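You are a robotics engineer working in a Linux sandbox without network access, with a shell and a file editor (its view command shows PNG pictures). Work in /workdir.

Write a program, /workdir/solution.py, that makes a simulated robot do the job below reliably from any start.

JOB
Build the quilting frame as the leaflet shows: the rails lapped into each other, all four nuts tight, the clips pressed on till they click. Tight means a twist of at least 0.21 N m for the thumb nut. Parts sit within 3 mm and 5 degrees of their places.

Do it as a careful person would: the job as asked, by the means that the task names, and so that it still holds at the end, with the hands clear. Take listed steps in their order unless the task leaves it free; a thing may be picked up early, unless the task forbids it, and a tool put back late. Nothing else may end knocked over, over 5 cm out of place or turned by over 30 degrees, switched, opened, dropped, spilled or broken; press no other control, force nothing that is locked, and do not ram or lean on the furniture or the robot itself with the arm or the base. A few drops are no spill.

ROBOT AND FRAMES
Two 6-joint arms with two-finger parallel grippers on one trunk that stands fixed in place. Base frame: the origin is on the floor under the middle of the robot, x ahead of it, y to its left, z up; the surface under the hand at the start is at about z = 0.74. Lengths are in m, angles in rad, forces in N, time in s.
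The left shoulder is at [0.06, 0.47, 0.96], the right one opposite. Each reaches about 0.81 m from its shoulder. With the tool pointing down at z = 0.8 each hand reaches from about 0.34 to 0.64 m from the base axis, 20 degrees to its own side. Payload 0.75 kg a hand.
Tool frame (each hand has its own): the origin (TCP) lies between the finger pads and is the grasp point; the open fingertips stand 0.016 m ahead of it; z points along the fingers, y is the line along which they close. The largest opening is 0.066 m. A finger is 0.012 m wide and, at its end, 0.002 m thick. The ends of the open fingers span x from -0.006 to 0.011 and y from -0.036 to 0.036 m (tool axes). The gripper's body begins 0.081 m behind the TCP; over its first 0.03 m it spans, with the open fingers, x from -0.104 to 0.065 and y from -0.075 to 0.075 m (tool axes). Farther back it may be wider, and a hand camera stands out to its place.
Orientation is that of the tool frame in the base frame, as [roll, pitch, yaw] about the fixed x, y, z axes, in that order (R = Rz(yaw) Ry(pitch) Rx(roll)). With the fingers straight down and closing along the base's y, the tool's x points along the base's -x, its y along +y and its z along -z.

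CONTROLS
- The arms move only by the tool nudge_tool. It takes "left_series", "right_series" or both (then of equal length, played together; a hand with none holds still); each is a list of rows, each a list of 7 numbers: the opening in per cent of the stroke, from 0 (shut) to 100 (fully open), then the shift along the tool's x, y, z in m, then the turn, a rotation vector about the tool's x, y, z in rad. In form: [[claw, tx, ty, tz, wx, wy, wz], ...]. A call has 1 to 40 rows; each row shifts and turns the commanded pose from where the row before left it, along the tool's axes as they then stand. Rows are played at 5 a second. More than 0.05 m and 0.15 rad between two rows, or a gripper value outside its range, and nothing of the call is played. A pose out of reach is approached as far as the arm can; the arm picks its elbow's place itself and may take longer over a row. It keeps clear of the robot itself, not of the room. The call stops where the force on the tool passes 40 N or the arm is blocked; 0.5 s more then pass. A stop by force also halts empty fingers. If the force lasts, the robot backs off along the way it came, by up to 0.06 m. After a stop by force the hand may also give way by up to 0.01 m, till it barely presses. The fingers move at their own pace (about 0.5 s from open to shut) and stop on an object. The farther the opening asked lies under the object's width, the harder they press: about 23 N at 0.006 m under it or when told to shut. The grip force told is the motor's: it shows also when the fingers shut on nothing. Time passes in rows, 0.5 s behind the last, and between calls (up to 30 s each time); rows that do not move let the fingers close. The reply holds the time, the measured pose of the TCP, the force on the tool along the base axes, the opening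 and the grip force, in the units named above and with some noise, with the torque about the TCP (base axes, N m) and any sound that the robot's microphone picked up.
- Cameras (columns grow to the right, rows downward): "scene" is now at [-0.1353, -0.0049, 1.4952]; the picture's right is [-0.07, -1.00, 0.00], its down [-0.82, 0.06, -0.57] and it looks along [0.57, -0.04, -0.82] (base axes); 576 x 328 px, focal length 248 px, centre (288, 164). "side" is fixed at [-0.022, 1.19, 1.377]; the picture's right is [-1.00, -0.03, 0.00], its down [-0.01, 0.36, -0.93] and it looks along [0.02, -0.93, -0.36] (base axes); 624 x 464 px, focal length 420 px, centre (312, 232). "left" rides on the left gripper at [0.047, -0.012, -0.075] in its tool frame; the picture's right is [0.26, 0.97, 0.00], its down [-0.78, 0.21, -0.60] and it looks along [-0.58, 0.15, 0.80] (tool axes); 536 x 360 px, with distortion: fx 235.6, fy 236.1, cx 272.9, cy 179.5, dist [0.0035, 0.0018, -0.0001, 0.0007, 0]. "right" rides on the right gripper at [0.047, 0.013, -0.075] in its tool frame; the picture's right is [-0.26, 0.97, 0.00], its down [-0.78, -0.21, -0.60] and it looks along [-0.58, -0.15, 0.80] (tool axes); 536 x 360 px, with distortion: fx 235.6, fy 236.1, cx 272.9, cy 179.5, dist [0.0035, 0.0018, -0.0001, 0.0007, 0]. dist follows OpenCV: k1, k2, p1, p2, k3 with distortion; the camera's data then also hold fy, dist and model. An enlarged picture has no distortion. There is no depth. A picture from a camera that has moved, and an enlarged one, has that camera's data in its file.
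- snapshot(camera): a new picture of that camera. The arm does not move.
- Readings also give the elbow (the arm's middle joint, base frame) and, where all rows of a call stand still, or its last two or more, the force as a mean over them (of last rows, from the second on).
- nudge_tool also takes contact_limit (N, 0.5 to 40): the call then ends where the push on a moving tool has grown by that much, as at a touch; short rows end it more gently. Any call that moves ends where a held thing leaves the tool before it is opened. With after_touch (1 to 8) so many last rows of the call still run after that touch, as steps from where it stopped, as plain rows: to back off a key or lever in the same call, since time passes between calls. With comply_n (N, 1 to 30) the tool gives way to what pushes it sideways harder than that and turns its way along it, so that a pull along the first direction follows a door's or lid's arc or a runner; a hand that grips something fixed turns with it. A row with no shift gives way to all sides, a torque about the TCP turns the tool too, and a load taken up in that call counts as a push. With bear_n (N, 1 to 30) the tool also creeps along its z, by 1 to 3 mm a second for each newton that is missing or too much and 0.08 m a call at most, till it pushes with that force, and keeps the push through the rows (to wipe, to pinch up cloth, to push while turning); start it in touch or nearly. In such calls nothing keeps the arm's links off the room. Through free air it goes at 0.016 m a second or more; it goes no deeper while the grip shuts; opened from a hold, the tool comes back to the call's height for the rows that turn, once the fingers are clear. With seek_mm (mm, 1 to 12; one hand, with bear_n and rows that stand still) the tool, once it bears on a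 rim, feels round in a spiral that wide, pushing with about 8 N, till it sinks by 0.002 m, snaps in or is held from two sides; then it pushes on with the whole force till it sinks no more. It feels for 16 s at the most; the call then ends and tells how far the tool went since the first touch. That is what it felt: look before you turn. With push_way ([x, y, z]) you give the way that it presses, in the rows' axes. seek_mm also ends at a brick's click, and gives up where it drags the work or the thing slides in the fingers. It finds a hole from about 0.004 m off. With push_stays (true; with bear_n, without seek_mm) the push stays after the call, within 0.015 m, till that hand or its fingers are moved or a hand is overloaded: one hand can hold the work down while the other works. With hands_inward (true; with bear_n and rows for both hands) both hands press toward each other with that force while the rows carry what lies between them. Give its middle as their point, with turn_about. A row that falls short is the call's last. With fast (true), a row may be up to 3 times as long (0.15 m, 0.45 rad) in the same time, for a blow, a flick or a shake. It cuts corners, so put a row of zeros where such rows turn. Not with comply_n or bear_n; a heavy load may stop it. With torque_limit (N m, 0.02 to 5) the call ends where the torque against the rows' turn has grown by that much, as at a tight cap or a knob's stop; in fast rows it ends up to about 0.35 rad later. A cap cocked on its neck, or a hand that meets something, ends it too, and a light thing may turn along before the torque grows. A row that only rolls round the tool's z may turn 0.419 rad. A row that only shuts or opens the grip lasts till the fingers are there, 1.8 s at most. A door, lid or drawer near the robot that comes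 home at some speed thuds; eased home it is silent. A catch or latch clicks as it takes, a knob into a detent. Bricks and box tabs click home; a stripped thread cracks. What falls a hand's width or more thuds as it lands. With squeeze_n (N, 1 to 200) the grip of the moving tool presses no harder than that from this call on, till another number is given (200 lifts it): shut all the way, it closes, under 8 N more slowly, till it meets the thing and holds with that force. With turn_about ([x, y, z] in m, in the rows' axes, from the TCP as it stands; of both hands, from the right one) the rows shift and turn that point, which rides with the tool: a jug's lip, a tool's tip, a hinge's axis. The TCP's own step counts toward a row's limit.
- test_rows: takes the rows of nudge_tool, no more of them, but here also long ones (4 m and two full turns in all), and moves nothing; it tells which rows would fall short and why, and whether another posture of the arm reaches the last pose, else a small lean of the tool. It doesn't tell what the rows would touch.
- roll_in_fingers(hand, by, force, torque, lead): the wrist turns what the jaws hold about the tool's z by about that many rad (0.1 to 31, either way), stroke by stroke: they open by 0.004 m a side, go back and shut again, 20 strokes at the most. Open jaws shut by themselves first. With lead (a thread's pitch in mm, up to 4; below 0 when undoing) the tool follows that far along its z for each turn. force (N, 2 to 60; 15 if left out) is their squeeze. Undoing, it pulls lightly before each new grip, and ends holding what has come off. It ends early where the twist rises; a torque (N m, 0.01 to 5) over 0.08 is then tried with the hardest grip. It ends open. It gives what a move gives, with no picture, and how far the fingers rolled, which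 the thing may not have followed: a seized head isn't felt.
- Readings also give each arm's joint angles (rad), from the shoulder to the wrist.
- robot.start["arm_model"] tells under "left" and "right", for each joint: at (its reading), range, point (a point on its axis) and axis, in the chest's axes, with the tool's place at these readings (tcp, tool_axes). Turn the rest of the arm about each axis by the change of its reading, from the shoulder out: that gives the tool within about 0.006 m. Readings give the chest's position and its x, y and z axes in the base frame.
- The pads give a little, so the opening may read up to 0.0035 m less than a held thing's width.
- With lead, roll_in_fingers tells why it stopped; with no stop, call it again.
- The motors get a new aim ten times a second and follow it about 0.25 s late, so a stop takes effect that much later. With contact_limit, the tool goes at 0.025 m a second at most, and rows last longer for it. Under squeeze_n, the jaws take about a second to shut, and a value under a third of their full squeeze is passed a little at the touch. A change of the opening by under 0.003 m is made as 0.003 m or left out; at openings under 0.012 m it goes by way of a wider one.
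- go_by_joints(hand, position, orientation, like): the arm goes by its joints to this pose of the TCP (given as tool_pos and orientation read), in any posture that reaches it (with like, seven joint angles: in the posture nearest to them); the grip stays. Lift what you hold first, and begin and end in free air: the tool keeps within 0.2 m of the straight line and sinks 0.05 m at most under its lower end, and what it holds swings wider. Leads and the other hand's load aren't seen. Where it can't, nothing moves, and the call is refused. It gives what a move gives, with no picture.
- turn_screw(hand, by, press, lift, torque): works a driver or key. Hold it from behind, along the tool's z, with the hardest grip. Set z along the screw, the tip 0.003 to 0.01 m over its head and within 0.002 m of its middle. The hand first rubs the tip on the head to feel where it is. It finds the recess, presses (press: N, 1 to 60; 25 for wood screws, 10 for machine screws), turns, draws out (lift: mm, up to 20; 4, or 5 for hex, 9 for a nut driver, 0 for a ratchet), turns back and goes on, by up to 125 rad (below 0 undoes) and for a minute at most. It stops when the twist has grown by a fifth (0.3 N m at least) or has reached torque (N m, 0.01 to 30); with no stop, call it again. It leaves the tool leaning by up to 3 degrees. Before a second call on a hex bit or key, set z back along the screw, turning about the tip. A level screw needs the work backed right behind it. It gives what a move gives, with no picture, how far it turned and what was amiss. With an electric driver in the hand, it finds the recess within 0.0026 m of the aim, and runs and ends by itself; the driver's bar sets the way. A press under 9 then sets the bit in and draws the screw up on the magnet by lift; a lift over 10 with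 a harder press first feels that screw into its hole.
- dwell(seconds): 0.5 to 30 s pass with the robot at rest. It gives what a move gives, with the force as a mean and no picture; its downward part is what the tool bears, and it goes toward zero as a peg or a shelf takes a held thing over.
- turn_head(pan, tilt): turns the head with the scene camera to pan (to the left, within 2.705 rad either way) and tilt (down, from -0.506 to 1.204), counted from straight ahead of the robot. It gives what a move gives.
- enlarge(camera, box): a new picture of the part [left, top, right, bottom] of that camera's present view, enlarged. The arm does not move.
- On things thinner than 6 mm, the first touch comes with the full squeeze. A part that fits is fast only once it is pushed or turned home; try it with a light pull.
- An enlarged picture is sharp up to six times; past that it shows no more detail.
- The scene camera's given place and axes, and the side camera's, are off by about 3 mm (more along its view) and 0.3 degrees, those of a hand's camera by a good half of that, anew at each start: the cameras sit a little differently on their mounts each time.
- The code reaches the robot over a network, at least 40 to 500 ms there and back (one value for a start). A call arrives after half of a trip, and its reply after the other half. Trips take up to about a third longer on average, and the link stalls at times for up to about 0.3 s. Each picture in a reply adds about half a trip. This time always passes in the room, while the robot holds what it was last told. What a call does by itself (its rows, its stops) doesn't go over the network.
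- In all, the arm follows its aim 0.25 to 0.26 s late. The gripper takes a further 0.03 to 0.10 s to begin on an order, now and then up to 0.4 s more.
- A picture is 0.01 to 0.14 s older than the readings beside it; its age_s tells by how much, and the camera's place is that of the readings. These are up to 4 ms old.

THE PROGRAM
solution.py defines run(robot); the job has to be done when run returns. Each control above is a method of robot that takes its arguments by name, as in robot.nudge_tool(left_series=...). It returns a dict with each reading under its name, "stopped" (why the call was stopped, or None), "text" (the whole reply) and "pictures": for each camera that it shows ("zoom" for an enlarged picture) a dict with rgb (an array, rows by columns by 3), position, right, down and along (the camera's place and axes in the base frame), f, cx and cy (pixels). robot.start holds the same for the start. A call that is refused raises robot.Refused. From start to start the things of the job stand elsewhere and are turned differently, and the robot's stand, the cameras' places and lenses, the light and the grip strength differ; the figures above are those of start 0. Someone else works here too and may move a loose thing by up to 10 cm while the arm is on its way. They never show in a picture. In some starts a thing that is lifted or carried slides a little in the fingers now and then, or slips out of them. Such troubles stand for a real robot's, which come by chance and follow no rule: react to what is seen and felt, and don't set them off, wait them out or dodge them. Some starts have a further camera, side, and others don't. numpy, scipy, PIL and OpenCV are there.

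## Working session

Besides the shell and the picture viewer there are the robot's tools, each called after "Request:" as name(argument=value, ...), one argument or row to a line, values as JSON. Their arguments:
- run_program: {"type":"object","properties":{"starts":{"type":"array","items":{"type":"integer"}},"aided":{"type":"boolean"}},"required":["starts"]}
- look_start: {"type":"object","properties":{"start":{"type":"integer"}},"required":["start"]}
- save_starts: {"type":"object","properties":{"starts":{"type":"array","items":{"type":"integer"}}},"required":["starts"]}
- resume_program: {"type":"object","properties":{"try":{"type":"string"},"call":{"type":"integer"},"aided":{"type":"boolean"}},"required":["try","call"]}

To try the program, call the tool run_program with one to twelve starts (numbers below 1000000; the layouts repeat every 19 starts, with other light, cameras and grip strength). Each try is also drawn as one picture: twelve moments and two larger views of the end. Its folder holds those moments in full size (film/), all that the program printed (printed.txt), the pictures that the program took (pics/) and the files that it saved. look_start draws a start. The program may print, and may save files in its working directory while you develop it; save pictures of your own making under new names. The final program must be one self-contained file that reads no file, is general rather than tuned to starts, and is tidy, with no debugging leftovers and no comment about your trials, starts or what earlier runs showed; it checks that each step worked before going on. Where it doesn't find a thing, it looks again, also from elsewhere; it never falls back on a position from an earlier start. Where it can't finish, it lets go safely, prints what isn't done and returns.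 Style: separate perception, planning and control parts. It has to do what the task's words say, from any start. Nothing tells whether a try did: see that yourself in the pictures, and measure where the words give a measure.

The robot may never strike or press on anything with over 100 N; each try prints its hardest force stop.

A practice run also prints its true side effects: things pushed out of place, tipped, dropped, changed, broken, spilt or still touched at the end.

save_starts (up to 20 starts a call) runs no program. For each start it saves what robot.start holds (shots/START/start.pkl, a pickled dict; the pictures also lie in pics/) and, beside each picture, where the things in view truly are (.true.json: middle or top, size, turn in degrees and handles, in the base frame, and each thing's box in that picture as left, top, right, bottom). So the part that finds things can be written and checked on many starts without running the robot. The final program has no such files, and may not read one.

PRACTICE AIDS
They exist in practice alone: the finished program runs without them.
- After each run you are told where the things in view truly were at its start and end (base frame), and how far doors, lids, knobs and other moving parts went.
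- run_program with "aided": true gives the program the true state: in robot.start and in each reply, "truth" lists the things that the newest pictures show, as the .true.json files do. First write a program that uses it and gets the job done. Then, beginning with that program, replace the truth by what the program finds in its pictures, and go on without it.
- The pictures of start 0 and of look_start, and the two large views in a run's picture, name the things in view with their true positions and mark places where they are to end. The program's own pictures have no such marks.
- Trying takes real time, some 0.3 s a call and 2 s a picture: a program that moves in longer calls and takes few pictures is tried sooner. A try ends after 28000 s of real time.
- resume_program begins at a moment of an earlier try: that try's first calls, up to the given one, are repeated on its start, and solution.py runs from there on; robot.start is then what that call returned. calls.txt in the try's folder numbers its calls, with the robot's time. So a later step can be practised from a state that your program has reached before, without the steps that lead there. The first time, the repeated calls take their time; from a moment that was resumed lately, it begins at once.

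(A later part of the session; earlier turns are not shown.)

```bash
cd /workdir && cat > tools/seg.sh <<'E'
#!/bin/bash
# seg.sh RUN from to [file]
awk -v a=$2 -v b=$3 '$1>=a && $1<=b' /workdir/runs/$1/${4:-trace}.txt | sed 's/  */ /g' | cut -c1-${W:-170}
E
chmod +x tools/seg.sh; tools/seg.sh 031_start15 1110 1290 | grep -v " fit "; W=260 tools/seg.sh 031_start15 1270 1292 moves
```

```text
1112 1634 look cl9 cl9 cl9 cl9 | clip10 [ 0.1 -0.1 -0. 0.1 -0.1 -0.2]
1112 1634 pick: in hand [ 0.5 -0.1 -1.7 0.1 -0.4 -0.2]
1113 1636 DROP clip10
1115 1638 TROUBLE the clip has left the fingers
1115 1638 CAUGHT the clip has left the fingers
1115 1638 recover 
1119 1643 survey 
1126 1651 survey: known 21 base [ 463.8 -136.2 750. ] -5.8 fallen []
1126 1651 == fill clip@[110. 0.] rss 146
1126 1651 fetch clip@[110. 0.] 
1126 1651 examine clip10 
1130 1661 reconsider: True up [-0. 0. 1.] [74.7 71. 51.7 48.2 66.8 65.1] 
1133 1667 reconsider: False up [-0. 0. 1.] [74.7 71. 51.7 48.2 66.8 65.1] 
1136 1674 reconsider: False up [-0. 0. 1.] [74.7 71. 51.7 48.2 66.8 65.1] 
1136 1674 examine: [ 481.9 -406.7 756.4] up [-0. 0. 1.] true-belief [-7.9 -1.3 9.6] z0.748 tilt154 yaw160.0
1136 1674 approach clip9 right tilt -25 at [ 440.8 -425. 756.2] up [-0.2 -0.6 57. ]
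1138 1680 look cl8 cl5 cl9 cl9 | clip9 [ 0.1 -0. -0. 0. -0. 0. ]
1140 1682 look cl8 cl5 cl9 cl9 | clip9 [-0. -0. -0. 0. -0. -0.]
1142 1683 look cl8 cl6 cl9 cl9 | clip9 [-0. -0. 0. 0. -0. -0.]
1143 1684 settle: 0.86
1146 1688 settle: 1.06
1149 1691 look cl9 cl0 cl9 cl9 | clip9 [-1.6 -0.2 -1.1 0.2 -0.2 0.4]
1149 1691 pick: in hand [-1. -0.2 -1.7 0.2 -0.3 0.4]
1149 1691 bring_over clip@[110. 0.] 
1151 1698 look ba7 lo9 lo9 sh9 le9 le9 le9 cl9 cl9 th9 th9 wa9 | clip9 [-0. 0. -0.1 -0.4 -0.1 -0. ]
1152 1698 look ba7 lo9 lo9 sh9 le9 le9 le9 cl9 cl9 th9 th9 wa9 | base0 [-0. -0. -0. -0. -0. -0.]
1153 1698 look sh9 cl9
1153 1698 put_on clip@[110. 0.] 
1153 1698 offsets [ 1.2 -0. 33.4 0.9 0. 33.4] F [-3.8, -2.4, 0.8]
1155 1700 look ba7 lo9 lo9 sh9 le9 le9 le9 cl9 th9 wa9 | clip9 [-0. 0. 0. -0.1 0.2 -0. ]
1159 1703 settle: 0.51
1160 1705 offsets [-0.5 -0.9 6.2 -0.5 -0.9 6.3] F [0.0, 0.3, 1.1]
1161 1705 look ba7 lo9 lo9 sh9 le9 le9 cl9 th9 wa8 | clip9 [ 0. 0. 0.2 0. 0.1 -0. ]
1161 1705 offsets [-0.5 -0.3 5.9 -0.5 -0.3 5.9] F [0.0, 0.3, 1.1]
1169 1712 ! ['heard: snap'] [-3.2, -1.8, 13.7]
1170 1713 press: None F [-3.2, -1.8, 13.7]
1172 1716 == fill clip@[ 0. 75.] rss 149
1172 1716 fetch clip@[ 0. 75.] 
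1172 1716 approach clip12 right tilt -25 at [ 406.7 -482.2 756.2] up [ 0. 1. 57.]
1174 1723 look cl9 cl9 | clip12 [-0. 0. -0. 0. 0. -0.]
1176 1724 look cl9 | clip12 [-0. 0. 0. -0. 0. -0.]
1178 1725 look cl9 | clip12 [-0. 0. -0. 0. -0. -0.]
1180 1728 settle: 0.88
1182 1730 settle: 1.08
1185 1733 look cl9 | clip12 [-0. -0. -0.1 -0.3 -0.4 -0. ]
1185 1733 pick: in hand [ 0.8 -0. 0.2 -0.3 -0.3 -0. ]
1185 1733 bring_over clip@[ 0. 75.] 
1188 1745 look ba9 lo9 sh9 le9 cl9 th9 wa9 | clip12 [-0. 0. -0.1 -0.3 0.3 -0.2]
1189 1745 look ba9 lo9 sh9 le9 cl9 th9 wa9 | base0 [-0. -0. 0. 0. 0. 0.]
1190 1745 look lo9 cl9
1190 1745 put_on clip@[-0. 75.] 
1190 1745 offsets [-2.2 0.4 33.6 -2.2 0.5 33.7] F [-1.4, -1.2, 0.5]
1192 1748 look lo9 sh9 le9 cl9 th9 wa9 | clip12 [ 0. -0. -0.1 -0. -0.1 0. ]
1200 1754 settle: 0.57
1201 1756 offsets [-0.9 0.2 6.6 -0.9 0. 6.8] F [-0.2, 0.9, 1.2]
1202 1756 look lo9 le9 cl9 wa9 | clip12 [-0.5 -0. -0.4 -0.1 -0.5 0. ]
1202 1756 offsets [-1.3 0.4 6.9 -1.3 0.4 7.4] F [-0.2, 0.9, 1.2]
1207 1761 ! ['heard: snap'] [-3.5, -3.4, 10.5]
1208 1762 press: None F [-3.5, -3.4, 10.5]
1210 1765 == fill clip@[ 0. -75.] rss 149
1210 1765 fetch clip@[ 0. -75.] 
1210 1765 approach clip11 right tilt 0 at [ 440.3 -316.9 756.6] up [-0.2 0.2 57. ]
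1213 1775 look ba9 cl1 cl9 | clip11 [ 0. -0. -0. 0. 0. -0.]
1215 1776 look ba9 cl0 cl9 | clip11 [-0. -0. 0. 0. 0. -0.]
1217 1778 look ba9 cl0 cl9 | clip11 [0. 0. 0. 0. 0. 0.]
1219 1780 settle: 1.43
1220 1781 settle: 0.83
1223 1785 look ba9 cl0 cl9 | clip11 [ 0.1 0. 0. 0.2 -0.3 0.1]
1223 1785 pick: in hand [ 0.4 0. 0.7 0.2 -0.6 0.1]
1223 1785 bring_over clip@[ 0. -75.] 
1225 1790 look ba9 lo9 sh9 le9 cl0 cl9 th9 wa9 | clip11 [-0.1 -0. 0.1 -0.2 0.3 0.1]
1226 1790 look ba9 lo9 sh9 le9 cl0 cl9 th9 wa9 | base0 [-0. 0. -0. -0. 0. 0.]
1227 1790 look lo9 cl9
1227 1790 put_on clip@[ -0. -75.] 
1227 1790 offsets [-1. 2.8 34.8 -1. 2.9 35.2] F [-4.7, -2.1, -1.3]
1229 1792 look ba9 lo9 sh9 le9 cl0 cl9 th9 wa9 | clip11 [-0. 0. -0. -0.1 0.4 -0. ]
1237 1798 settle: 0.51
1238 1800 offsets [-0.2 0. 6.7 -0.2 0.1 6.8] F [1.0, 0.0, 1.4]
1239 1800 look lo9 sh9 le9 cl0 cl9 th9 wa9 | clip11 [-0.2 -0. -0.1 0. 0.3 0. ]
1239 1800 offsets [0.3 0.5 6.5 0.3 0.5 6.8] F [1.0, 0.0, 1.4]
1245 1806 ! ['heard: snap'] [0.1, -1.1, 15.9]
1246 1807 press: None F [0.1, -1.1, 15.9]
1248 1810 == fill clip@[-110. 0.] rss 149
1248 1810 fetch clip@[-110. 0.] 
1248 1810 approach clip10 right tilt 0 at [ 479.9 -405.5 756.7] up [-0. -0. 57.]
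1250 1814 look cl0 | clip10 [ 0. -0. 0. 0. -0. 0.]
1250 1814 TROUBLE the clip isn't seen where it should be
1250 1814 CAUGHT the clip isn't seen where it should be
1250 1814 recover 
1253 1818 survey 
1260 1825 survey: known 21 base [ 463.9 -136.1 750. ] -5.9 fallen ['clip10']
1260 1825 == fill clip@[-110. 0.] rss 146
1260 1825 fetch clip@[-110. 0.] 
1260 1825 examine clip10 
1264 1835 reconsider: True up [ 0. -0. -1.] [60.8 67.9 44.4 46.3 40.4 42.2] 
1267 1840 reconsider: True up [-0. -0. -1.] [119.9 130.1 105.2 105.9 61.9 68.8] 
1270 1847 reconsider: True up [ 0. -0. -1.] [164.7 183.9 141.1 124.2 90.1 93.3] 
1270 1847 examine: [ 492. -431.6 756.6] up [ 0. -0. -1.] true-belief [-4. -0.4 3.4] z0.748 tilt166 yaw118.0
1270 1847 approach clip10 right tilt 135 at [ 492. -431.6 756.6] up [ 0.1 0. -57. ]
1272 1865 look ba9 cl9 | clip10 [-0.4 2.6 0.7 0. -0.1 0.9]
1274 1866 look ba9 cl8 | clip10 [-0.1 0.2 0.1 0. -0. 0.3]
1276 1867 look ba9 cl9 | clip10 [ 1.5 0.8 -0.5 10.5 -19.7 1. ]
1277 1870 ! ['stopped in row 4 (right hand): the force on the tool passed its limit at 91'] [-0.2, 0.8, 5.7]
1279 1872 ! ['stopped in row 2 (right hand): the force on the tool passed its limit at 58'] [-4.2, -0.7, 9.6]
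1281 1874 ! ['stopped in row 1 (right hand): the force on the tool passed its limit at 61'] [-0.7, 0.8, 5.0]
1283 1876 ! ['stopped in row 1 (right hand): the force on the tool passed its limit at 57'] [1.1, 2.6, 4.4]
1284 1876 settle: 25.71
1285 1878 ! ['stopped in row 3 (right hand): the force on the tool passed its limit at 70'] [-1.7, 0.1, 9.1]
1286 1879 TROUBLE the arm was stopped: stopped in row 3 (right hand): the force on the tool passed its limit at 70 N (the readings are from after the stop); the commanded
1286 1879 CAUGHT the arm was stopped: stopped in row 3 (right hand): the force on the tool passed its limit at 70 N (the readings are from after the stop); the commanded 
1286 1879 recover 
1289 1882 survey 
1271 1865 r rows37 p[0.4257, -0.4932, 0.8214] F[-0.2, -0.5, 1.5] T[-0.07, 0.07, 0.02] w0.0659 g0.0 
1273 1866 r rows3 p[0.4446, -0.4812, 0.8017] F[-1.8, 0.5, 1.8] T[-0.06, 0.07, 0.01] w0.0659 g0.0 
1275 1867 r rows2 p[0.4609, -0.4727, 0.7835] F[-1.9, -1.2, 1.7] T[-0.07, 0.07, 0.0] w0.0539 g0.2 
1277 1870 r rows4 p[0.4632, -0.4813, 0.7831] F[-0.2, 0.8, 5.7] T[-0.39, 0.76, -0.02] w0.0539 g0.0 ['stopped in row 4 (right hand): the force on the tool passed its limit at 91 N (the readings are from after the stop); the commanded pose is now the measured one
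1279 1872 r rows2 p[0.465, -0.4862, 0.7864] F[-4.2, -0.7, 9.6] T[-0.75, 1.4, -0.25] w0.0539 g0.1 ['stopped in row 2 (right hand): the force on the tool passed its limit at 58 N (the readings are from after the stop); the commanded pose is now the measured one'
1281 1874 r rows1 p[0.4681, -0.4878, 0.7914] F[-0.7, 0.8, 5.0] T[-0.44, 0.74, -0.01] w0.0539 g0.0 ['stopped in row 1 (right hand): the force on the tool passed its limit at 61 N (the readings are from after the stop); the commanded pose is now the measured one
1283 1876 r rows1 p[0.4719, -0.4917, 0.7952] F[1.1, 2.6, 4.4] T[-0.36, 0.58, -0.05] w0.0539 g0.0 ['stopped in row 1 (right hand): the force on the tool passed its limit at 57 N (the readings are from after the stop); the commanded pose is now the measured one'
1285 1878 r rows8 p[0.4732, -0.4905, 0.7966] F[-1.7, 0.1, 9.1] T[-0.69, 1.28, -0.09] w0.0539 g0.0 ['stopped in row 3 (right hand): the force on the tool passed its limit at 70 N (the readings are from after the stop); the commanded pose is now the measured one
1288 1881 r rows2 p[0.4811, -0.493, 0.7971] F[-2.7, -0.5, 5.2] T[-0.31, 0.65, -0.03] w0.0659 g0.1 
1289 1882 r rows5 p[0.4496, -0.5134, 0.8164] F[1.9, -0.1, -2.6] T[-0.01, 0.04, -0.02] w0.0659 g0.0 
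1290 1891 r rows40 p[0.472, -0.5262, 0.9986] F[0.3, 0.5, -1.3] T[0.0, -0.02, -0.04] w0.0659 g0.1 
1291 1894 r rows12 p[0.4361, -0.5682, 1.0293] F[0.1, 0.4, -1.4] T[-0.03, -0.04, -0.02] w0.0659 g0.0 
```

```bash
cd /workdir && tools/seg.sh 031_start4 577 660 | grep -v " fit \|settle"; echo; tools/seg.sh 031_start5 46 300 | grep -v " fit \|look \|offsets" | grep -a -A12 "examine\|CAUGHT" | grep -v "bring_over\|put_on\|inspect" | head -120
```

```text
 577 1066 DROP thumb nut16
 579 1069 TROUBLE the thumb nut has left the fingers
 579 1069 CAUGHT the thumb nut has left the fingers
 579 1069 recover 
 583 1075 survey 
 590 1082 survey: known 21 base [449.3 -71.7 750.1] 2.5 fallen ['thumb nut16']
 590 1082 == fill thumb nut@[110. 75.] rss 144
 590 1082 fetch thumb nut@[110. 75.] 
 590 1082 examine thumb nut16 
 594 1095 reconsider: True up [-1. -0. -0.] [55.1 48.9 74.5 70.9] 
 597 1102 reconsider: False up [-1. -0. -0.] [55.1 48.9 74.5 70.9] 
 600 1110 reconsider: False up [-1. -0. -0.] [55.1 48.9 74.5 70.9] 
 600 1110 examine: [ 594.1 -177.7 766.1] up [-1. -0. -0.] true-belief [ 6.9 -0.3 -14.1] z0.734 tilt46 yaw-169.0
 600 1110 approach thumb nut16 right tilt -120 at [ 594.1 -177.7 766.1] up [ 4. 56.8 -1.3]
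 602 1117 look ba9 lo9 le9 cl9 cl9 th9 th9 th9 th8 | thumb nut16 [ 7.9 -0.6 -5. -6.9 -2.8 4.1]
 604 1119 look ba9 le9 cl8 th9 th9 th8 wa9 | thumb nut16 [ 0.1 2. -2.3 -14.5 -3. 0.5]
 606 1121 look ba9 cl9 th9 th9 th9 th9 wa9 | thumb nut16 [ -0.3 1.6 -0.4 -35.9 -0.5 -3.1]
 606 1121 TROUBLE the way leads past a joint's end
 606 1121 CAUGHT the way leads past a joint's end
 606 1121 recover 
 609 1126 survey 
 617 1138 survey: known 21 base [449.3 -71.7 750.1] 2.5 fallen ['thumb nut16']
 617 1138 == fill thumb nut@[110. 75.] rss 144
 617 1138 fetch thumb nut@[110. 75.] 
 617 1138 examine thumb nut16 
 621 1150 reconsider: False up [-0.5 -0.1 -0.8] 0 
 624 1157 reconsider: False up [-0.5 -0.1 -0.8] 0 
 627 1165 reconsider: True up [-0.1 -0. 1. ] [42.8 36. 40.4 36.4] 
 627 1165 examine: [ 593. -174.9 759.6] up [-0.1 -0. 1. ] true-belief [ 8. -3.1 -7.6] z0.734 tilt46 yaw-169.0
 627 1165 approach thumb nut16 right tilt 41 at [ 593. -174.9 759.6] up [ 7. 0. 56.6]
 629 1175 look ba8 lo8 le9 th2 wa9 wa7 | thumb nut16 [ 0. -0. 0. 0. -0. -0.]
 629 1175 TROUBLE the thumb nut isn't seen where it should be
 629 1175 CAUGHT the thumb nut isn't seen where it should be
 629 1175 recover 
 632 1180 survey 
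 639 1186 survey: known 21 base [449.3 -71.8 750.1] 2.5 fallen []
 639 1186 == fill thumb nut@[110. 75.] rss 144
 639 1186 fetch thumb nut@[110. 75.] 
 640 1191 approach thumb nut16 right tilt 41 at [ 596.8 -172.1 757.1] up [ 7.2 1. 56.5]
 642 1198 look ba8 lo9 le9 th3 wa8 | thumb nut16 [ 0. -0. -0. -0. 0. 0.]
 642 1198 TROUBLE the thumb nut isn't seen where it should be
 642 1198 CAUGHT the thumb nut isn't seen where it should be
 642 1198 recover 
 645 1203 survey 
 652 1209 survey: known 21 base [449.3 -71.8 750.1] 2.5 fallen []
 652 1209 == fill thumb nut@[110. 75.] rss 144
 652 1209 fetch thumb nut@[110. 75.] 
 653 1214 approach thumb nut16 right tilt 41 at [ 596.9 -172.1 757.1] up [ 7.2 1.2 56.5]
 655 1221 look ba7 lo9 le9 th3 wa7 wa8 | thumb nut16 [-0. 0. 0. 0. -0. -0.]
 655 1221 TROUBLE the thumb nut isn't seen where it should be
 655 1221 CAUGHT the thumb nut isn't seen where it should be
 655 1221 recover 
 658 1226 survey 

 48 123 CAUGHT the leg has left the fingers
 48 123 recover 
 50 125 survey 
 57 130 survey: known 21 base [ 422.1 -105. 749.8] -81.4 fallen ['leg8']
 57 130 == fill leg@[-110. 75.] rss 145
 57 130 fetch leg@[-110. 75.] 
 57 130 examine leg8 
 61 140 reconsider: False up [-1. -0. -0.2] [21.1 37.5] 
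 64 145 reconsider: True up [-1. -0. -0.1] [42.9 80.9] 
 67 151 reconsider: False up [-1. -0. -0.1] [42.9 80.9] 
 67 151 examine: [ 569.1 -323.7 760.8] up [-1. -0. -0.1] true-belief [ 0.9 5.7 -4.8] z0.736 tilt99 yaw-102.0
 67 151 approach leg5 right tilt 35 at [ 549.9 -482.5 771.7] up [-0.5 0.2 57. ]
 73 162 settle: 0.84
 74 164 settle: 0.99
 77 167 pick: in hand [ 0.8 -1.2 -1.1 -3.2 1.1 1.1]
 93 184 settle: 1.16
 102 192 settle: 0.43
 109 201 find_among: True [0.93] 
 109 201 == fill leg@[110. 75.] rss 173
 109 201 fetch leg@[110. 75.] 
--
 184 292 CAUGHT the fingers don't get round the leg
 184 292 recover 
 187 296 survey 
 194 304 survey: known 21 base [ 421.9 -105. 750. ] -81.5 fallen ['leg8']
 194 304 == fill leg@[110. -75.] rss 145
 194 304 fetch leg@[110. -75.] 
 194 304 examine leg8 
 198 313 reconsider: False up [-0.9 -0.5 -0.1] 0 
 201 318 reconsider: True up [-1. -0. -0.1] [13.6 48.1] 
 204 324 reconsider: False up [-1. -0. -0.1] [13.6 48.1] 
 204 324 examine: [ 568.3 -323.9 761.3] up [-1. -0. -0.1] true-belief [ 2.7 5.9 -5.3] z0.736 tilt99 yaw-103.0
 204 324 approach leg8 right tilt -134 at [ 568.3 -323.9 761.3] up [56.2 7.4 -6.2]
 214 342 settle: 0.63
 215 344 TROUBLE the fingers don't get round the leg
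 215 344 CAUGHT the fingers don't get round the leg
 215 344 recover 
 218 349 survey 
 225 357 survey: known 21 base [ 422. -105.2 750. ] -81.5 fallen ['leg8']
 225 357 == fill leg@[110. -75.] rss 146
 225 357 fetch leg@[110. -75.] 
 225 357 examine leg8 
 229 367 reconsider: False up [-1. -0. -0.2] 0 
 232 372 reconsider: True up [-1. -0.1 -0.1] [14.9 52.1] 
 235 378 reconsider: False up [-1. -0.1 -0.1] [14.9 52.1] 
 235 378 examine: [ 571.2 -323.4 761.5] up [-1. -0.1 -0.1] true-belief [ 1.8 6.4 -5.5] z0.736 tilt99 yaw-104.0
 235 378 approach leg8 right tilt -124 at [ 571.2 -323.4 761.5] up [56.5 5.8 -5.1]
 243 394 settle: 1.25
 244 396 TROUBLE the fingers don't get round the leg
 244 396 CAUGHT the fingers don't get round the leg
 244 396 recover 
 247 400 survey 
 254 408 survey: known 21 base [ 421.8 -105.2 750.1] -81.5 fallen ['leg8']
 254 408 == fill leg@[110. -75.] rss 146
 254 408 fetch leg@[110. -75.] 
 254 408 examine leg8 
 258 417 reconsider: False up [-1. 0. -0.2] 0 
 261 422 reconsider: True up [-1. -0. -0.1] [16.3 46.9] 
 264 428 reconsider: False up [-1. -0. -0.1] [16.3 46.9] 
 264 428 examine: [ 571.7 -321.5 759.9] up [-1. -0. -0.1] true-belief [ 2.3 5.5 -3.9] z0.736 tilt99 yaw-106.0
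 264 428 approach leg8 right tilt 155 at [ 571.7 -321.5 759.9] up [56.2 5.1 -7.8]
 269 440 TROUBLE the way leads past a joint's end
 269 440 CAUGHT the way leads past a joint's end
 269 440 recover 
 272 444 survey 
 280 458 survey: known 21 base [ 421.7 -105.4 750. ] -81.5 fallen ['leg8']
 280 458 == fill leg@[110. -75.] rss 146
 280 458 fetch leg@[110. -75.] 
 280 458 examine leg8 
 284 468 reconsider: False up [-1. 0.1 -0.1] 0 
 287 473 reconsider: True up [-1. -0.1 0.1] [16.7 51.2] 
 290 479 reconsider: False up [-1. -0.1 0.1] [16.7 51.2] 
 290 479 examine: [ 571.6 -322.6 760.8] up [-1. -0.1 0.1] true-belief [ 2.4 6.6 -4.8] z0.736 tilt99 yaw-106.0
 290 479 approach leg8 right tilt 46 at [ 571.6 -322.6 760.8] up [-56.6 -3.3 6.1]
 298 496 settle: 0.48
 299 498 TROUBLE the fingers don't get round the leg
 299 498 CAUGHT the fingers don't get round the leg
 299 498 recover 
```

```bash
cd /workdir && cat tools/off.py && ls runs/031_start4/pics | sed -n '1,3p' && ls runs/031_start4/ov | awk '$0>"0590" && $0<"0632"' | tr '\n' ' '; echo; ls runs/031_start5/ov | awk '$0>"0195" && $0<"0216"' | tr '\n' ' '
```

```text
"""offline helpers: pictures by call number, checkpoints"""
import sys,json,glob; sys.path.insert(0,'/workdir/dev')
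from dbg import *
from core import *
np.set_printoptions(precision=2,suppress=True,linewidth=200)
def pics(run):
    d=f'/workdir/runs/{run}'; calls=[l.split() for l in open(d+'/calls.txt')]
    fs=sorted(glob.glob(d+'/pics/*.json'),key=lambda f:int(f.split('/')[-1].split('_')[0]))
    fs=[f for f in fs if not f.split('/')[-1].startswith('000_')]
    cs=[int(c[0]) for c in calls if c[3] in('snapshot','enlarge')]
    assert len(fs)==len(cs),(len(fs),len(cs))
    return dict(zip(cs,fs))
def pic(f):
    p=json.load(open(f)); p['rgb']=cv2.imread(f[:-4]+'png')[...,::-1].copy(); return p
def cp(run,n): return loads(open(f'/workdir/runs/{run}/cp/{n}.pkl','rb').read())
def view(B,p,name):
    o=B.cameras.head if name=='scene' else B.cameras.hands[name]; o.read_picture(p); return View(p,o,list(B.cameras.hands.values()))
def ortho(v,T,xs,ys,z,res=0.1):
    g=np.stack(np.meshgrid(np.arange(*xs,res),np.arange(*ys,res),[z]),-1)[:,:,0]*MM
    im=cv2.remap(v.rgb,v.project(apply(T,g)).astype(np.float32),None,cv2.INTER_CUBIC)
    for x in range(int(xs[0]),int(xs[1])): c=int((x-xs[0])/res); im[:14 if x%5==0 else 6,c]=255; x%5==0 and cv2.putText(im,str(x),(c-8,26),0,.35,(255,255,255))
    for y in range(int(ys[0]),int(ys[1])): im[int((y-ys[0])/res),:14 if y%5==0 else 6]=255
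    return im
000_left.json
000_left.png
000_right.json
0590s.jpg 0594r.jpg 0597r.jpg 0600r.jpg 0602r.jpg 0604r.jpg 0606r.jpg 0617s.jpg 0621r.jpg 0624r.jpg 0627r.jpg 0629r.jpg 
0198r.jpg 0201r.jpg 0204r.jpg 0207r.jpg 0209r.jpg 0211r.jpg 
```

```bash
cd /workdir && cat src/30_belief.py src/35_fit.py src/38_overview.py
```

```text
# ======================================================================================
# Perception: one Kalman filter holds the errors of arms and cameras and the parts' poses
# ======================================================================================

class Belief:
    CAPACITY = 320

    def __init__(self):
        self.x = np.zeros(self.CAPACITY)
        self.P = np.zeros((self.CAPACITY, self.CAPACITY))
        self.used = 0

    def add(self, sigmas):
        index = np.arange(self.used, self.used + len(sigmas))
        self.used += len(sigmas)
        self.reset(index, sigmas)
        return index

    def reset(self, index, sigmas, kept=0.0):
        """Forgets what is known of some unknowns, but for the share that is kept."""
        self.x[index] *= kept
        self.P[index, :] *= kept
        self.P[:, index] *= kept
        self.loosen(index, np.asarray(sigmas) * np.sqrt(1 - kept ** 2))

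    def loosen(self, index, sigmas):
        self.P[index, index] += np.square(sigmas)

    def save(self):
        return self.x.copy(), self.P.copy()

    def restore(self, saved):
        self.x, self.P = saved[0].copy(), saved[1].copy()


def doubt(shift, turn):
    """Standard deviations of a pose, from mm and degrees."""
    return np.concatenate([np.ones(3) * shift * MM, np.ones(3) * turn * DEG])


class Body:
    """A part, placed in the room, on another body or in a hand.

    One that was found anew is doubtful till it has been seen from nearby; its ratings say how well each rest has fitted.
    """

    def __init__(self, belief, kind):
        self.belief, self.kind, self.index = belief, kind, belief.add(np.zeros(6))
        self.parent, self.anchor, self.known = None, pose(), False
        self.doubtful, self.ratings = False, 0

    def put(self, T, sigmas, parent=None):
        self.parent, self.known = parent, True
        self.anchor = inverse(self.frame()) @ T @ pose(self.kind.middle)
        self.belief.reset(self.index, sigmas)

    def lose(self):
        """Notes that it isn't known where it is; it keeps its last pose in the room."""
        self.put(self.pose(), np.zeros(6))
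        self.known, self.ratings = False, 0

    def loosen(self, sigmas):
        self.belief.loosen(self.index, sigmas)

    def slide(self, T):
        """Notes that it was slid along the table to about this pose."""
        self.anchor = moved(T @ pose(self.kind.middle), -self.belief.x[self.index])
        self.loosen(self.freedom())

    def freedom(self):
        """How it may move unnoticed: the base along the table, a part in every way."""
        turn = 4 * min(1, 0.08 / self.kind.extent[0])
        if self.kind is BASE:
            return doubt([3, 3, 0], [0, 0, turn])
        return doubt(2.5 if self.parent else [3, 3, 1], turn)

    def swings(self, T, reach):
        """The doubt of turns about the axes that move its ends by so many mm, when it lies as at T."""
        extent = np.abs(T[:3, :3]) @ self.kind.extent
        return np.append(np.zeros(3), 2 * reach * MM / np.sqrt(extent @ extent - extent ** 2))

    def covers(self, eye, point):
        """Whether it lies in the line of sight to a point, in front or behind."""
        eye, point = apply(inverse(self.pose()), [eye, point])
        return np.isfinite(self.kind.hull.crossing(eye, (point - eye)[None])[0])

    def frame(self):
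        return self.parent.pose() if self.parent else pose()

    def local(self):
        return moved(self.anchor, self.belief.x[self.index]) @ pose(-self.kind.middle)

    def pose(self):
        return self.frame() @ self.local()

    def middle(self):
        return apply(self.pose(), self.kind.middle)

    def jacobian(self):
        J = self.parent.jacobian() if self.parent else np.zeros((6, Belief.CAPACITY))
        J[:, self.index] += twists(self.middle(), self.frame()[:3, :3])
        return J


class Fixture:
    """Something that stays where it is."""

    def __init__(self, kind, T):
        self.kind, self.place = kind, T

    def pose(self):
        return self.place


class Hand:
    """Where a hand and its camera truly are, given what the motors read."""

    PLAY = np.array([1.2, 1.2, 1.2, 2.0, 2.0, 2.0]) * 1e-3
    ERRORS = np.concatenate([[12, 10, 12, 35, 30, 25],      # the joints' zeros
                             [3, 5, 5, 4, 4, 2],            # their gains
                             [2] * 12,                      # lean of their axes
                             [8, 8],                        # sag of shoulder and elbow
                             [2.5, 2.5, 2.5]]) * 1e-3       # the shoulder's place
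    # A finger, in mm from its pad: convex pieces that hide things, and clean edges with their outward side.
    FINGER = [np.array(piece) * MM for piece in (
        [(-2, 0, 16), (7.5, 0, 16), (7.5, 3.6, 16), (-28, 7, -55), (24, 6, -45), (19, 27, -40), (-10, 40, -60)],
        [(23, 7, -42), (21, 32, -38), (28, 9, -50), (27, 36, -48), (20, 48, -50), (27, 8, -66), (27, 40, -66),
         (-28, 7, -55), (-20, 8, -75), (0, 60, -70)])]
    EDGES = np.array([[(-1.5, 0, 16), (7.1, 0, 16.2), (0, -1, 1)],
                      [(-2.6, 0.1, 14), (-12.8, 2.9, -14), (-1, -1, 0)],
                      [(7.6, 4.4, 14), (12.6, 14.3, -10), (1, 0, 1)]]) * MM

    HOUSING = [Block((-20, 22), (-75, 75), (-108, -81), DARK), Block((22, 64), (-20, 20), (-98, -70), DARK),
               Block((-104, -35), (-23, 23), (-135, -88), DARK), Block((-38, 38), (-38, 38), (-220, -115), DARK)]

    def __init__(self, belief, name, start):
        self.belief, self.name = belief, name
        self.kinematics = Kinematics(start["arm_model"][name], np.array(start["chest position"]))
        self.index = belief.add(np.concatenate([self.PLAY, self.ERRORS]))
        self.mount_index = belief.add(doubt(2, 0.25))
        side = 1 if name == "left" else -1
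        right, along = np.array([0.2565 * side, 0.9666, 0]), np.array([-0.5773, 0.1532 * side, 0.802])
        self.mount = pose((0.0471, -0.0125 * side, -0.0755), nearest_axes([right, np.cross(along, right), along]))
        tool = camera_pose(start["pictures"][name]) @ inverse(self.mount)
        self.bias = difference(tool, self.reading(start))
        self.q = self.seen_q = self.kinematics.solve(tool)
        self.width = start[name + "_grip_width"]

    def reading(self, reply):
        return pose(reply[self.name + "_tool_pos"], Rotation.from_euler("xyz", reply[self.name + "_orientation"]).as_matrix())

    def read(self, reply):
        self.q = self.kinematics.solve(moved(self.reading(reply), self.bias))
        self.width = reply[self.name + "_grip_width"]

    def read_picture(self, picture):
        """Takes the posture from a picture; the more the arm has moved, the less is known of its joints' play."""
        self.q = self.kinematics.solve(camera_pose(picture) @ inverse(self.mount))
        self.belief.reset(self.index[:6], self.PLAY, np.exp(-size(self.q - self.seen_q) / 0.8))
        self.seen_q = self.q

    def error_twists(self, q):
        tool, points, links = self.kinematics.chain(q)
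        turns = np.array([twists(point, axes)[:, 3:] for point, axes in zip(points, links)])
        joints = np.arange(6)
        own = turns[joints, :, [2, 1, 1, 2, 1, 2]].T
        levers = np.linalg.norm((points[4] - points[1:3])[:, :2], axis=1)
        return tool, np.hstack([own, own, own * (q - [0, 0.3, 1.5, 0, 1, 0]), turns[:, :, 0].T,
                                turns[joints, :, [1, 2, 2, 1, 2, 1]].T, own[:, 1:3] * levers, np.eye(6)[:, :3]])

    def pose(self, q=None):
        tool, errors = self.error_twists(self.q if q is None else q)
        step = errors @ self.belief.x[self.index]
        return moved(tool, np.concatenate([step[:3] + np.cross(step[3:], tool[:3, 3]), step[3:]]))

    def posture(self, T):
        """The motor angles at which the hand truly has a pose."""
        aim = T
        for _ in range(3):
            q = self.kinematics.solve(aim)
            aim = moved(T, difference(self.kinematics.forward(q), self.pose(q)))
        return self.kinematics.solve(aim)

    def jacobian(self):
        J = np.zeros((6, Belief.CAPACITY))
        J[:, self.index] = self.error_twists(self.q)[1]
        return J

    def camera(self):
        tool, J = self.pose(), self.jacobian()
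        T = tool @ moved(self.mount, self.belief.x[self.mount_index])
        J[:, self.mount_index] = twists(T[:3, 3], tool[:3, :3])
        return T, J

    def on_fingers(self, points):
        return on_fingers(points, self.width)

    def pieces(self, whole):
        """The corners of the convex pieces of the fingers, or of the whole arm."""
        pieces = [corners for piece in self.FINGER for corners in self.on_fingers(piece)]
        pieces += [box_corners(block.low, block.high) for block in self.HOUSING if whole]
        tool, joints = self.pose(), self.kinematics.chain(self.q)[1]
        links = [np.vstack([box_corners(end - 0.04, end + 0.04) for end in joints[k:k + 2]]) for k in (1, 2) if whole]
        return [apply(tool, corners) for corners in pieces] + links


def on_fingers(points, opening):
    return [(points + Y * opening / 2) * [1, side, 1] for side in (-1, 1)]


class Head:
    """Where the scene camera truly is."""

    name = "scene"

    def __init__(self, belief):
        self.belief, self.index, self.given = belief, belief.add(doubt([3, 3, 7], 0.35)), pose()

    def read_picture(self, picture):
        self.given = camera_pose(picture)

    def camera(self):
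        T = self.given @ moved(pose(), self.belief.x[self.index])
        J = np.zeros((6, Belief.CAPACITY))
        J[:, self.index] = twists(T[:3, 3], T[:3, :3])
        return T, J


def nearest_axes(rows):
    return Rotation.from_matrix(np.array(rows, float).T).as_matrix()


def camera_pose(picture):
    return pose(picture["position"], nearest_axes([picture["right"], picture["down"], picture["along"]]))


class View:
    """A picture with its lens."""

    def __init__(self, picture, owner, hands=()):
        self.owner, self.hands, self.rgb = owner, hands, np.asarray(picture["rgb"])
        self.smooth = cv2.GaussianBlur(self.rgb.astype(np.float32), (0, 0), 0.8)
        self.shape = np.array(self.rgb.shape[1::-1])
        self.focal = np.array([picture["f"], picture.get("fy", picture["f"])])
        self.centre = np.array([picture["cx"], picture["cy"]]) - 0.5
        self.dist = picture.get("dist", np.zeros(5))
        self.locate()

    def locate(self):
        self.pose, self.jacobian = self.owner.camera()
        self.eye = self.pose[:3, 3]

    def depth(self, points):
        return (points - self.eye) @ self.pose[:3, 2]

    def project(self, points):
        local = (points - self.eye) @ self.pose[:3, :3]
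        x, y = np.moveaxis(local[..., :2] / np.maximum(local[..., 2:], 0.003), -1, 0)
        k1, k2, p1, p2, _ = self.dist
        r2 = np.minimum(x * x + y * y, 3)
        scale = 1 + k1 * r2 + k2 * r2 * r2 + 2 * p1 * y + 2 * p2 * x
        return np.stack([x * scale + p2 * r2, y * scale + p1 * r2], -1) * self.focal + self.centre

    def free(self):
        """A mask of the pixels that the robot doesn't hide."""
        mask = np.ones(self.rgb.shape[:2], np.uint8)
        for hand in self.hands:
            for corners in hand.pieces(hand is not self.owner):
                if hand is not self.owner and self.depth(corners).min() < 0.05:
                    continue
                hull = cv2.convexHull(np.clip(self.project(corners), -2e4, 2e4).astype(np.int32))
                cv2.fillConvexPoly(mask, hull, 0)
                cv2.polylines(mask, [hull], True, 0, int(2 + 0.002 * self.focal[0] / max(0.09, self.depth(corners).min())))
        return mask > 0

class Evidence:
    """How much of each body's outline was looked for in pictures, and how much of it was found."""

    def __init__(self):
        self.sought, self.found = collections.Counter(), collections.Counter()

    def add(self, other):
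        self.sought.update(other.sought)
        self.found.update(other.found)

    def amount(self, body):
        """How much was found of a body with all that it bears."""
        return sum(found for part, found in self.found.items() if body in (part, part.parent))

    def share(self, body, unseen=0):
        sought = sum(sought for part, sought in self.sought.items() if body in (part, part.parent))
        return float(self.amount(body) / sought) if sought else unseen


class Outline:
    """Points on the visible outlines of some bodies, kept in the bodies' own axes."""

    def __init__(self, view, bodies, others=(), fingers=False):
        self.view, self.owners, pieces = view, [], []
        poses = {body: body.pose() for body in [*bodies, *others]}
        for body in bodies:
            eye = apply(inverse(poses[body]), view.eye)
            spacing = np.clip(7 * size(eye) / view.focal[0], 0.0012, 0.004) * (2 if body.kind.extent[0] > 0.1 else 1)
            pieces += [(*shape.outline(eye, spacing), shape.tone, len(self.owners), shape.bevel)
                       for shape in body.kind.solids + body.kind.bores]
            self.owners.append(body)
        if fingers:
            for edges, side in zip(view.owner.on_fingers(Hand.EDGES), (-1, 1)):
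                for (a, b, _), outward in zip(edges, Hand.EDGES[:, 2] * [1, side, 1]):
                    points = a + spread(1, 0.16)[:, None] * (b - a)
                    pieces.append((*rounded(view.owner.mount[:3, 3], points, 0 * points + unit(b - a), outward, 0),
                                   DARK, len(self.owners), MM))
            self.owners.append(view.owner)
        counts = [len(piece[0]) for piece in pieces]
        self.local = np.stack([np.vstack([piece[k] for piece in pieces]) for k in range(3)], 1)
        self.tones = np.repeat([np.resize(piece[3], (3, 3)) for piece in pieces], counts, 0).astype(np.float32)
        self.owner, self.bevel = (np.repeat([piece[k] for piece in pieces], counts) for k in (4, 5))
        self.keep(self.in_picture(len(bodies)))
        self.keep(self.unhidden(poses))
        self.keep(self.sum()[self.owner] >= 8)

    def keep(self, chosen):
        self.local, self.tones, self.owner, self.bevel = (a[chosen] for a in (self.local, self.tones, self.owner, self.bevel))

    def sum(self, values=None):
        return np.bincount(self.owner, values, len(self.owners))

    def weights(self):
        """What each point is worth: those along one straight edge err alike."""
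        points, tangents = self.local[:, 0], self.local[:, 1]
        edge = np.cumsum(np.linalg.norm(np.cross(points - np.roll(points, 1, 0), tangents), axis=1) > 1e-6)
        return np.minimum(1, 3 / np.bincount(edge)[edge])

    def illusions(self):
        """The covariance of what only seems so in one picture: outlines swell, and a hand misjudges its load's distance."""
        blocks = [np.diag([0.0] * 6 + [1]) for _ in self.owners]
        for block, owner in zip(blocks, self.owners):
            if isinstance(owner, Body) and owner.parent is self.view.owner:
< truncated lines 340-362 >
...n poses.items():
            eye, local = apply(inverse(T), self.view.eye), rays @ T[:3, :3]
            for solid in body.kind.solids:
                crossing = solid.crossing(eye, local)
                alike = np.all(self.tones == np.resize(solid.tone, (3, 3)).astype(np.float32), axis=(1, 2))
                visible &= (crossing > front) & ~(alike & (self.bevel > 0) & np.isfinite(crossing))
        return visible


class Edges:
    """What a picture shows across an outline, and how the outline would move with its bodies' twists."""

    STEP = 0.5

    def __init__(self, outline):
        self.outline, view = outline, outline.view
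        points, tangents, normals = outline.placed()
        self.pixels = view.project(points)
        slopes = np.stack([view.project(points + 1e-5 * axis) - self.pixels for axis in np.eye(3)], -1) / 1e-5
        self.along = unit(np.einsum("nij,nj->ni", slopes, tangents))
        self.across = self.along[:, ::-1] * [1, -1]
        self.across *= np.where(np.einsum("ni,nij,nj->n", self.across, slopes, normals) < 0, -1, 1)[:, None]
        gradient = np.einsum("ni,nij->nj", self.across, slopes)
        scale, self.weights = np.linalg.norm(gradient, axis=1), outline.weights()
        self.noise, swell = np.hypot(0.4, (0.1 * MM + 0.15 * outline.bevel) * scale), np.hypot(0.28, 0.22 * MM * scale)
        rows = np.zeros((len(points), len(outline.owners), 7))
        rows[np.arange(len(points)), outline.owner] = np.column_stack([gradient, np.cross(points, gradient), swell])
        self.rows = rows.reshape(len(points), -1)

    def scan(self, reach):
        """Rates every place within reach, in pixels, as the edge, and finds how far off the sharpest change lies."""
        offsets = np.arange(-int(reach / self.STEP) - 6, int(reach / self.STEP) + 7) * self.STEP
        line = self.pixels[:, None] + offsets[:, None] * self.across[:, None]
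        colours = sum(cv2.remap(self.outline.view.smooth, (line + side * self.along[:, None]).astype(np.float32), None,
                                cv2.INTER_LINEAR, borderMode=cv2.BORDER_REPLICATE) for side in (-1.3, 0, 1.3)) / 3
        logs = np.log(colours + 10)
        fall = np.einsum("nsc,nkc->nsk", logs[:, 4:-8] - logs[:, 8:-4], self.outline.tones).max(axis=2).clip(0)
        self.offsets, self.colours = offsets[6:-6], colours
        self.strength = fall ** 2 / (fall ** 2 + 0.045 ** 2) * np.sqrt(fall / (ndimage.maximum_filter1d(fall, 25) + 1e-6))
        self.peaks = np.where(fall >= ndimage.maximum_filter1d(fall, 5), self.strength, 0)
        self.peaks[:, [0, -1]] = 0

    def nearest(self, expected, tolerance):
        """For each point the offset of the likeliest edge round the expected one, and that edge's strength."""
        rating = self.peaks * np.exp(-0.5 * ((self.offsets - expected[:, None]) / tolerance[:, None]) ** 2)
        rows, best = np.arange(len(rating)), rating.argmax(axis=1)
        window = self.colours[rows[:, None], best[:, None] + np.arange(1, 12)]
        fall = np.einsum("nsc,nc->ns", -np.diff(window, axis=1), window[:, 2] - window[:, -3]).clip(0) ** 2 + 1e-9
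        fine = fall @ (np.arange(10) - 4.5) / fall.sum(axis=1) * self.STEP
        return self.offsets[best] + fine, self.peaks[rows, best]

    def search(self, mean, covariance, random):
        """The twists that put the outline on edges best, by ever narrower rounds of guesses."""
        values, vectors = np.linalg.eigh(covariance)
        root = vectors * np.sqrt(values.clip(0))
        effect = self.rows @ root
        gains, ways = np.linalg.eigh(effect.T @ effect)
        ways = ways.T[gains > 4][-14:]
        effect, centre = (effect @ ways.T).astype(np.float32), self.rows @ mean - self.offsets[0]
        width = np.median(np.linalg.norm(effect, axis=1))
        best, rows = np.zeros(len(ways)), np.arange(len(effect))
        for scale in (1.3, 0.8, 0.5, 0.3, 0.2, 0.12, 0.07):
            if scale * width < 0.6:
                break
            blur = max(1.0, 0.25 * scale * width / self.STEP)
            soft = ndimage.gaussian_filter1d(ndimage.maximum_filter1d(self.strength, int(blur) * 2 + 1), blur)
            guesses = best + scale * random.standard_normal((400, len(ways))) * np.linspace(0, 1, 400)[:, None] ** 0.3
            places = ((guesses @ effect.T + centre) / self.STEP + 0.5).astype(int).clip(0, len(self.offsets) - 1)
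            best = guesses[np.argmax(soft[rows, places] @ self.weights - 0.5 * np.sum(guesses ** 2, axis=1))]
        return mean + root @ (ways.T @ best)

    def settle(self, twist, mean, covariance, trusted):
        """Robust least squares from a first guess; gives the normal equations and the points that agree."""
        owner = self.outline.owner
        share = self.weights * np.minimum(1, 30 / self.outline.sum(self.weights)[owner]) * trusted[owner]
        for slack in (6, 4, 3, 2, 2):
            found, strength = self.nearest(self.rows @ twist, slack * self.noise)
            misfit = (found - self.rows @ twist) / self.noise
            weight = share * strength / self.noise ** 2 / (1 + (misfit / slack) ** 2) ** 2
            information = self.rows.T @ (weight[:, None] * self.rows)
            pull = self.rows.T @ (weight * (found - self.rows @ mean))
            twist = mean + covariance @ np.linalg.solve(np.eye(len(mean)) + information @ covariance, pull)
        self.agree = (np.abs(found - self.rows @ twist) < 3 * self.noise) & (strength > 0.25)
        return information, pull


def fit_view(belief, view, bodies, others=(), fingers=False):
    """Corrects the belief by the bodies' outlines in a picture; gives the evidence for them."""
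    outline, evidence = Outline(view, bodies, others, fingers), Evidence()
    if not len(outline.owner):
        return evidence
    before, random = belief.x.copy(), np.random.default_rng(0)
    worth = np.sqrt(outline.weights())
    sought = outline.sum(worth)
    trusted = sought > 0
    for rough in (True, False):
        A = np.vstack([np.vstack([owner.jacobian() - view.jacobian, np.zeros(Belief.CAPACITY)]) for owner in outline.owners])
        covariance = A @ belief.P @ A.T + outline.illusions()
        mean, edges = A @ (before - belief.x), Edges(outline)
        if rough:
            spreads = np.sqrt(np.sum(edges.rows @ covariance * edges.rows, axis=1))
            edges.scan(min(90, 3.5 * np.percentile(spreads, 90) + 4 * edges.noise.max() + 2))
            guess = edges.search(mean, covariance, random)
            edges.settle(guess, mean, covariance, trusted)
            trusted &= outline.sum(worth * edges.agree) > 0.45 * sought
        else:
            edges.scan(4 * edges.noise.max() + 3)
            guess = 0 * mean
        information, pull = edges.settle(guess, mean, covariance, trusted)
        gain = belief.P @ A.T @ np.linalg.inv(np.eye(len(mean)) + information @ covariance)
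        belief.x = before + gain @ pull
        view.locate()
    belief.P -= gain @ information @ (A @ belief.P)
    belief.P = (belief.P + belief.P.T) / 2
    for body, amount, found in zip(bodies, sought, outline.sum(worth * edges.agree)):
        if amount:
            evidence.sought[body], evidence.found[body] = amount, found
    return evidence


class Overview:
    """Pictures from one place, laid onto the table's plane and sorted by material."""

    CELL, FAR_LEFT, SHAPE = 0.002, np.array([0.92, 0.7]), (370, 730)
    # Log of red by green, of green by blue and of green, each less that of the table top: mean and spread.
    MATERIALS = [("table", (0, 0.01, -0.03), (0.035, 0.045, 0.2)), ("table", (0.06, 0.09, -0.4), (0.035, 0.045, 0.2)),
                 ("white", (0.13, 0.18, -0.03), (0.04, 0.05, 0.17)), ("white", (0.08, 0.1, 0.3), (0.04, 0.05, 0.17)),
                 ("tray", (0.17, 0.32, 0.1), (0.04, 0.055, 0.22)), ("felt", (-0.03, 0.12, -0.9), (0.05, 0.09, 0.3)),
                 ("plate", (0.41, 0.57, -0.45), (0.045, 0.07, 0.27)), ("wood", (0.31, 0.45, 0), (0.045, 0.07, 0.25)),
                 ("brass", (0.35, 1.1, -0.15), (0.08, 0.2, 0.4)), ("teal", (-0.6, 0.08, -0.15), (0.14, 0.1, 0.4)),
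                 ("black", (0.09, 0.13, -0.95), (0.06, 0.09, 0.25))]

    def __init__(self, views):
        self.eye = views[0].eye
        self.ground = self.point(np.stack(np.meshgrid(np.arange(self.SHAPE[1]), np.arange(self.SHAPE[0])), -1))
        total, weights = 0, 1e-9
        for view in views:
            pixels = view.project(self.ground).astype(np.float32)
            weight = cv2.remap(ndimage.distance_transform_cdt(np.pad(view.free(), 1))[1:-1, 1:-1].astype(np.float32),
                               pixels, None, cv2.INTER_NEAREST) * (view.depth(self.ground) > 0.02)
            total = total + weight[..., None] * cv2.remap(view.smooth, pixels, None, cv2.INTER_LINEAR)
            weights = weights + weight
        self.rgb, self.seen = total / weights[..., None], weights > 1.5
        colours = np.log(self.rgb + 4) @ np.array([[1, 0, 0], [-1, 1, 1], [0, -1, 0]])
        colours -= self.table_colour(colours[self.seen][::41])
        self.shares = {}
        for name, mean, width in self.MATERIALS:
            self.shares[name] = self.shares.get(name, 0) + (1 + np.sum(((colours - mean) / width) ** 2, -1) / 6) ** -4.5
        total = sum(self.shares.values()) + 1e-4
        self.shares = {name: (share / total * self.seen).astype(np.float32) for name, share in self.shares.items()}

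    @staticmethod
    def table_colour(colours):
        """The commonest greyish colour."""
        greys = colours[(np.abs(colours[:, 0]) < 0.2) & (np.abs(colours[:, 1] - 0.1) < 0.25) & (colours[:, 2] > 4)]
        if not len(greys):
            return np.zeros(3)
        tried = greys[::1 + len(greys) // 200]
        alike = np.abs((greys - tried[:, None]) / [0.03, 0.04, 0.3]).max(axis=2) < 1
        return greys[alike[alike.sum(axis=1).argmax()]].mean(axis=0)

    def point(self, cells, height=TABLE):
        """The points at a height that show in these cells (column, row)."""
        flat = self.FAR_LEFT - np.asarray(cells)[..., ::-1] * self.CELL
        ground = np.concatenate([flat, np.full_like(flat[..., :1], TABLE)], -1)
        return self.eye + (ground - self.eye) * (self.eye[2] - height) / (self.eye[2] - TABLE)

    def cell(self, points):
        ground = self.eye + (points - self.eye) * (self.eye[2] - TABLE) / (self.eye[2] - points[..., 2:])
        return (self.FAR_LEFT - ground[..., :2])[..., ::-1] / self.CELL

    def cover(self, body):
        """The cells that a body hides."""
        mask = np.zeros(self.SHAPE, np.uint8)
        points = apply(body.pose(), body.kind.cloud(size(body.kind.extent) / 5))
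        cv2.fillConvexPoly(mask, cv2.convexHull(self.cell(points[points[:, 2] < self.eye[2] - 0.02]).round().astype(np.int32)), 1)
        return cv2.dilate(mask, np.ones((3, 3))) > 0

    def erase(self, cells, materials=None):
        for material in materials or self.shares:
            self.shares[material][cells] = 0

    def find_easel(self):
        """The pose of the leaflet's easel, from the near edge of the largest white patch."""
        white = cv2.morphologyEx((self.shares["white"] > 0.5).astype(np.uint8), cv2.MORPH_CLOSE, np.ones((5, 5)))
        outlines, _ = cv2.findContours(cv2.morphologyEx(white, cv2.MORPH_OPEN, np.ones((7, 23))), cv2.RETR_EXTERNAL,
                                       cv2.CHAIN_APPROX_SIMPLE)
        patches = [outline for outline in outlines if cv2.contourArea(outline) > 500 and outline[..., 1].min() < 20]
        if not patches:
            raise Trouble("the leaflet isn't seen")
        corners = self.point(cv2.approxPolyDP(cv2.convexHull(np.vstack(patches)), 2, True)[:, 0])
        a, b = max(zip(corners, np.roll(corners, 1, 0)), key=lambda ends: ends[0][1] - ends[1][1])
        axes = rotation(Z * (heading(a - b) - np.pi / 2))
        foot = corners[(corners - a) @ axes[:, 0] < 0.06] @ axes
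        return pose(axes @ [a @ axes[:, 0] - 0.005, (foot[:, 1].min() + foot[:, 1].max()) / 2, TABLE],
                    axes @ rotation(Y * 22 * DEG)) @ pose(X * EASEL.extent[0] / 2)

    def match(self, kind, likeness, T, cell):
        """Shifts a pose round a cell till its outline best parts the kind's materials from the rest; gives a score too."""
        points, _, normals = kind.hull.outline(apply(inverse(T), self.eye), 0.003)
        weights = np.sum(np.abs(normals @ normals[::3].T) ** 8 + 1e-3, axis=1) ** -0.4
        half, reach = int(size(kind.extent) / self.CELL * 0.55) + 12, int(kind.extent.max() / 2 / self.CELL)
        stencil = np.zeros((2 * half + 1,) * 2, np.float32)
        for offset, weight in ((-0.006, 0.5), (-0.002, 0.5), (0.002, -0.3), (0.005, -0.5)):
            columns, rows = (self.cell(apply(T, points + offset * normals)) - cell + half).round().astype(int).clip(0, 2 * half).T
            np.add.at(stencil, (rows, columns), weight * weights / weights.sum())
        window = cv2.getRectSubPix(likeness, [2 * (half + reach) + 1] * 2, [float(c) for c in cell])
        covering = np.zeros((2 * reach + 1,) * 2, np.uint8)
        cv2.fillConvexPoly(covering, cv2.convexHull((np.add(cell, reach) - self.cell(apply(T, points))).astype(np.int32)), 1)
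        _, score, _, best = cv2.minMaxLoc(cv2.matchTemplate(window, stencil, cv2.TM_CCORR), covering)
        return score, shifted(T, self.point(np.add(cell, best) - reach, T[2, 3]) - self.point(cell, T[2, 3]))

    def likeness(self, kind):
        return sum(weight * self.shares[material] for material, weight in kind.materials.items())

    def poses_at(self, kind, rests, cell):
        """For each rest the best score and pose of a thing that covers a cell."""
        likeness, poses = self.likeness(kind), []
        for rest in rests:
            foot = self.point(cell, TABLE + np.abs(rest[2]) @ kind.extent / 2) * [1, 1, 0] + Z * TABLE
            yaws = [0] if kind.round and abs(rest[2, 2]) > 0.5 else spread(np.pi, min(0.2, 0.009 / kind.extent.max()))
            poses.append(max((self.match(kind, likeness, kind.resting(foot, yaw, rest), cell) for yaw in yaws), key=first))
        return poses

    def find(self, kind, rests, places):
        """The places at which a thing seems to lie, the likeliest first: for each a score and a pose in every rest."""
        blur = np.sqrt(kind.extent[1] * size(kind.extent)) / 8 / self.CELL
        density, found = cv2.GaussianBlur(self.likeness(kind), (0, 0), blur), []
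        for _ in range(places):
            _, peak, _, cell = cv2.minMaxLoc(density)
            if peak < 0.2:
                break
            found.append(self.poses_at(kind, rests, cell))
            corners = cv2.convexHull(self.cell(apply(max(found[-1], key=first)[1], kind.cloud())).astype(np.int32))
            cv2.fillConvexPoly(density, corners, 0)
            cv2.polylines(density, [corners], True, 0, 7)
            cv2.circle(density, cell, 7, 0, -1)
        return sorted(found, key=lambda poses: -max(map(first, poses)))
```

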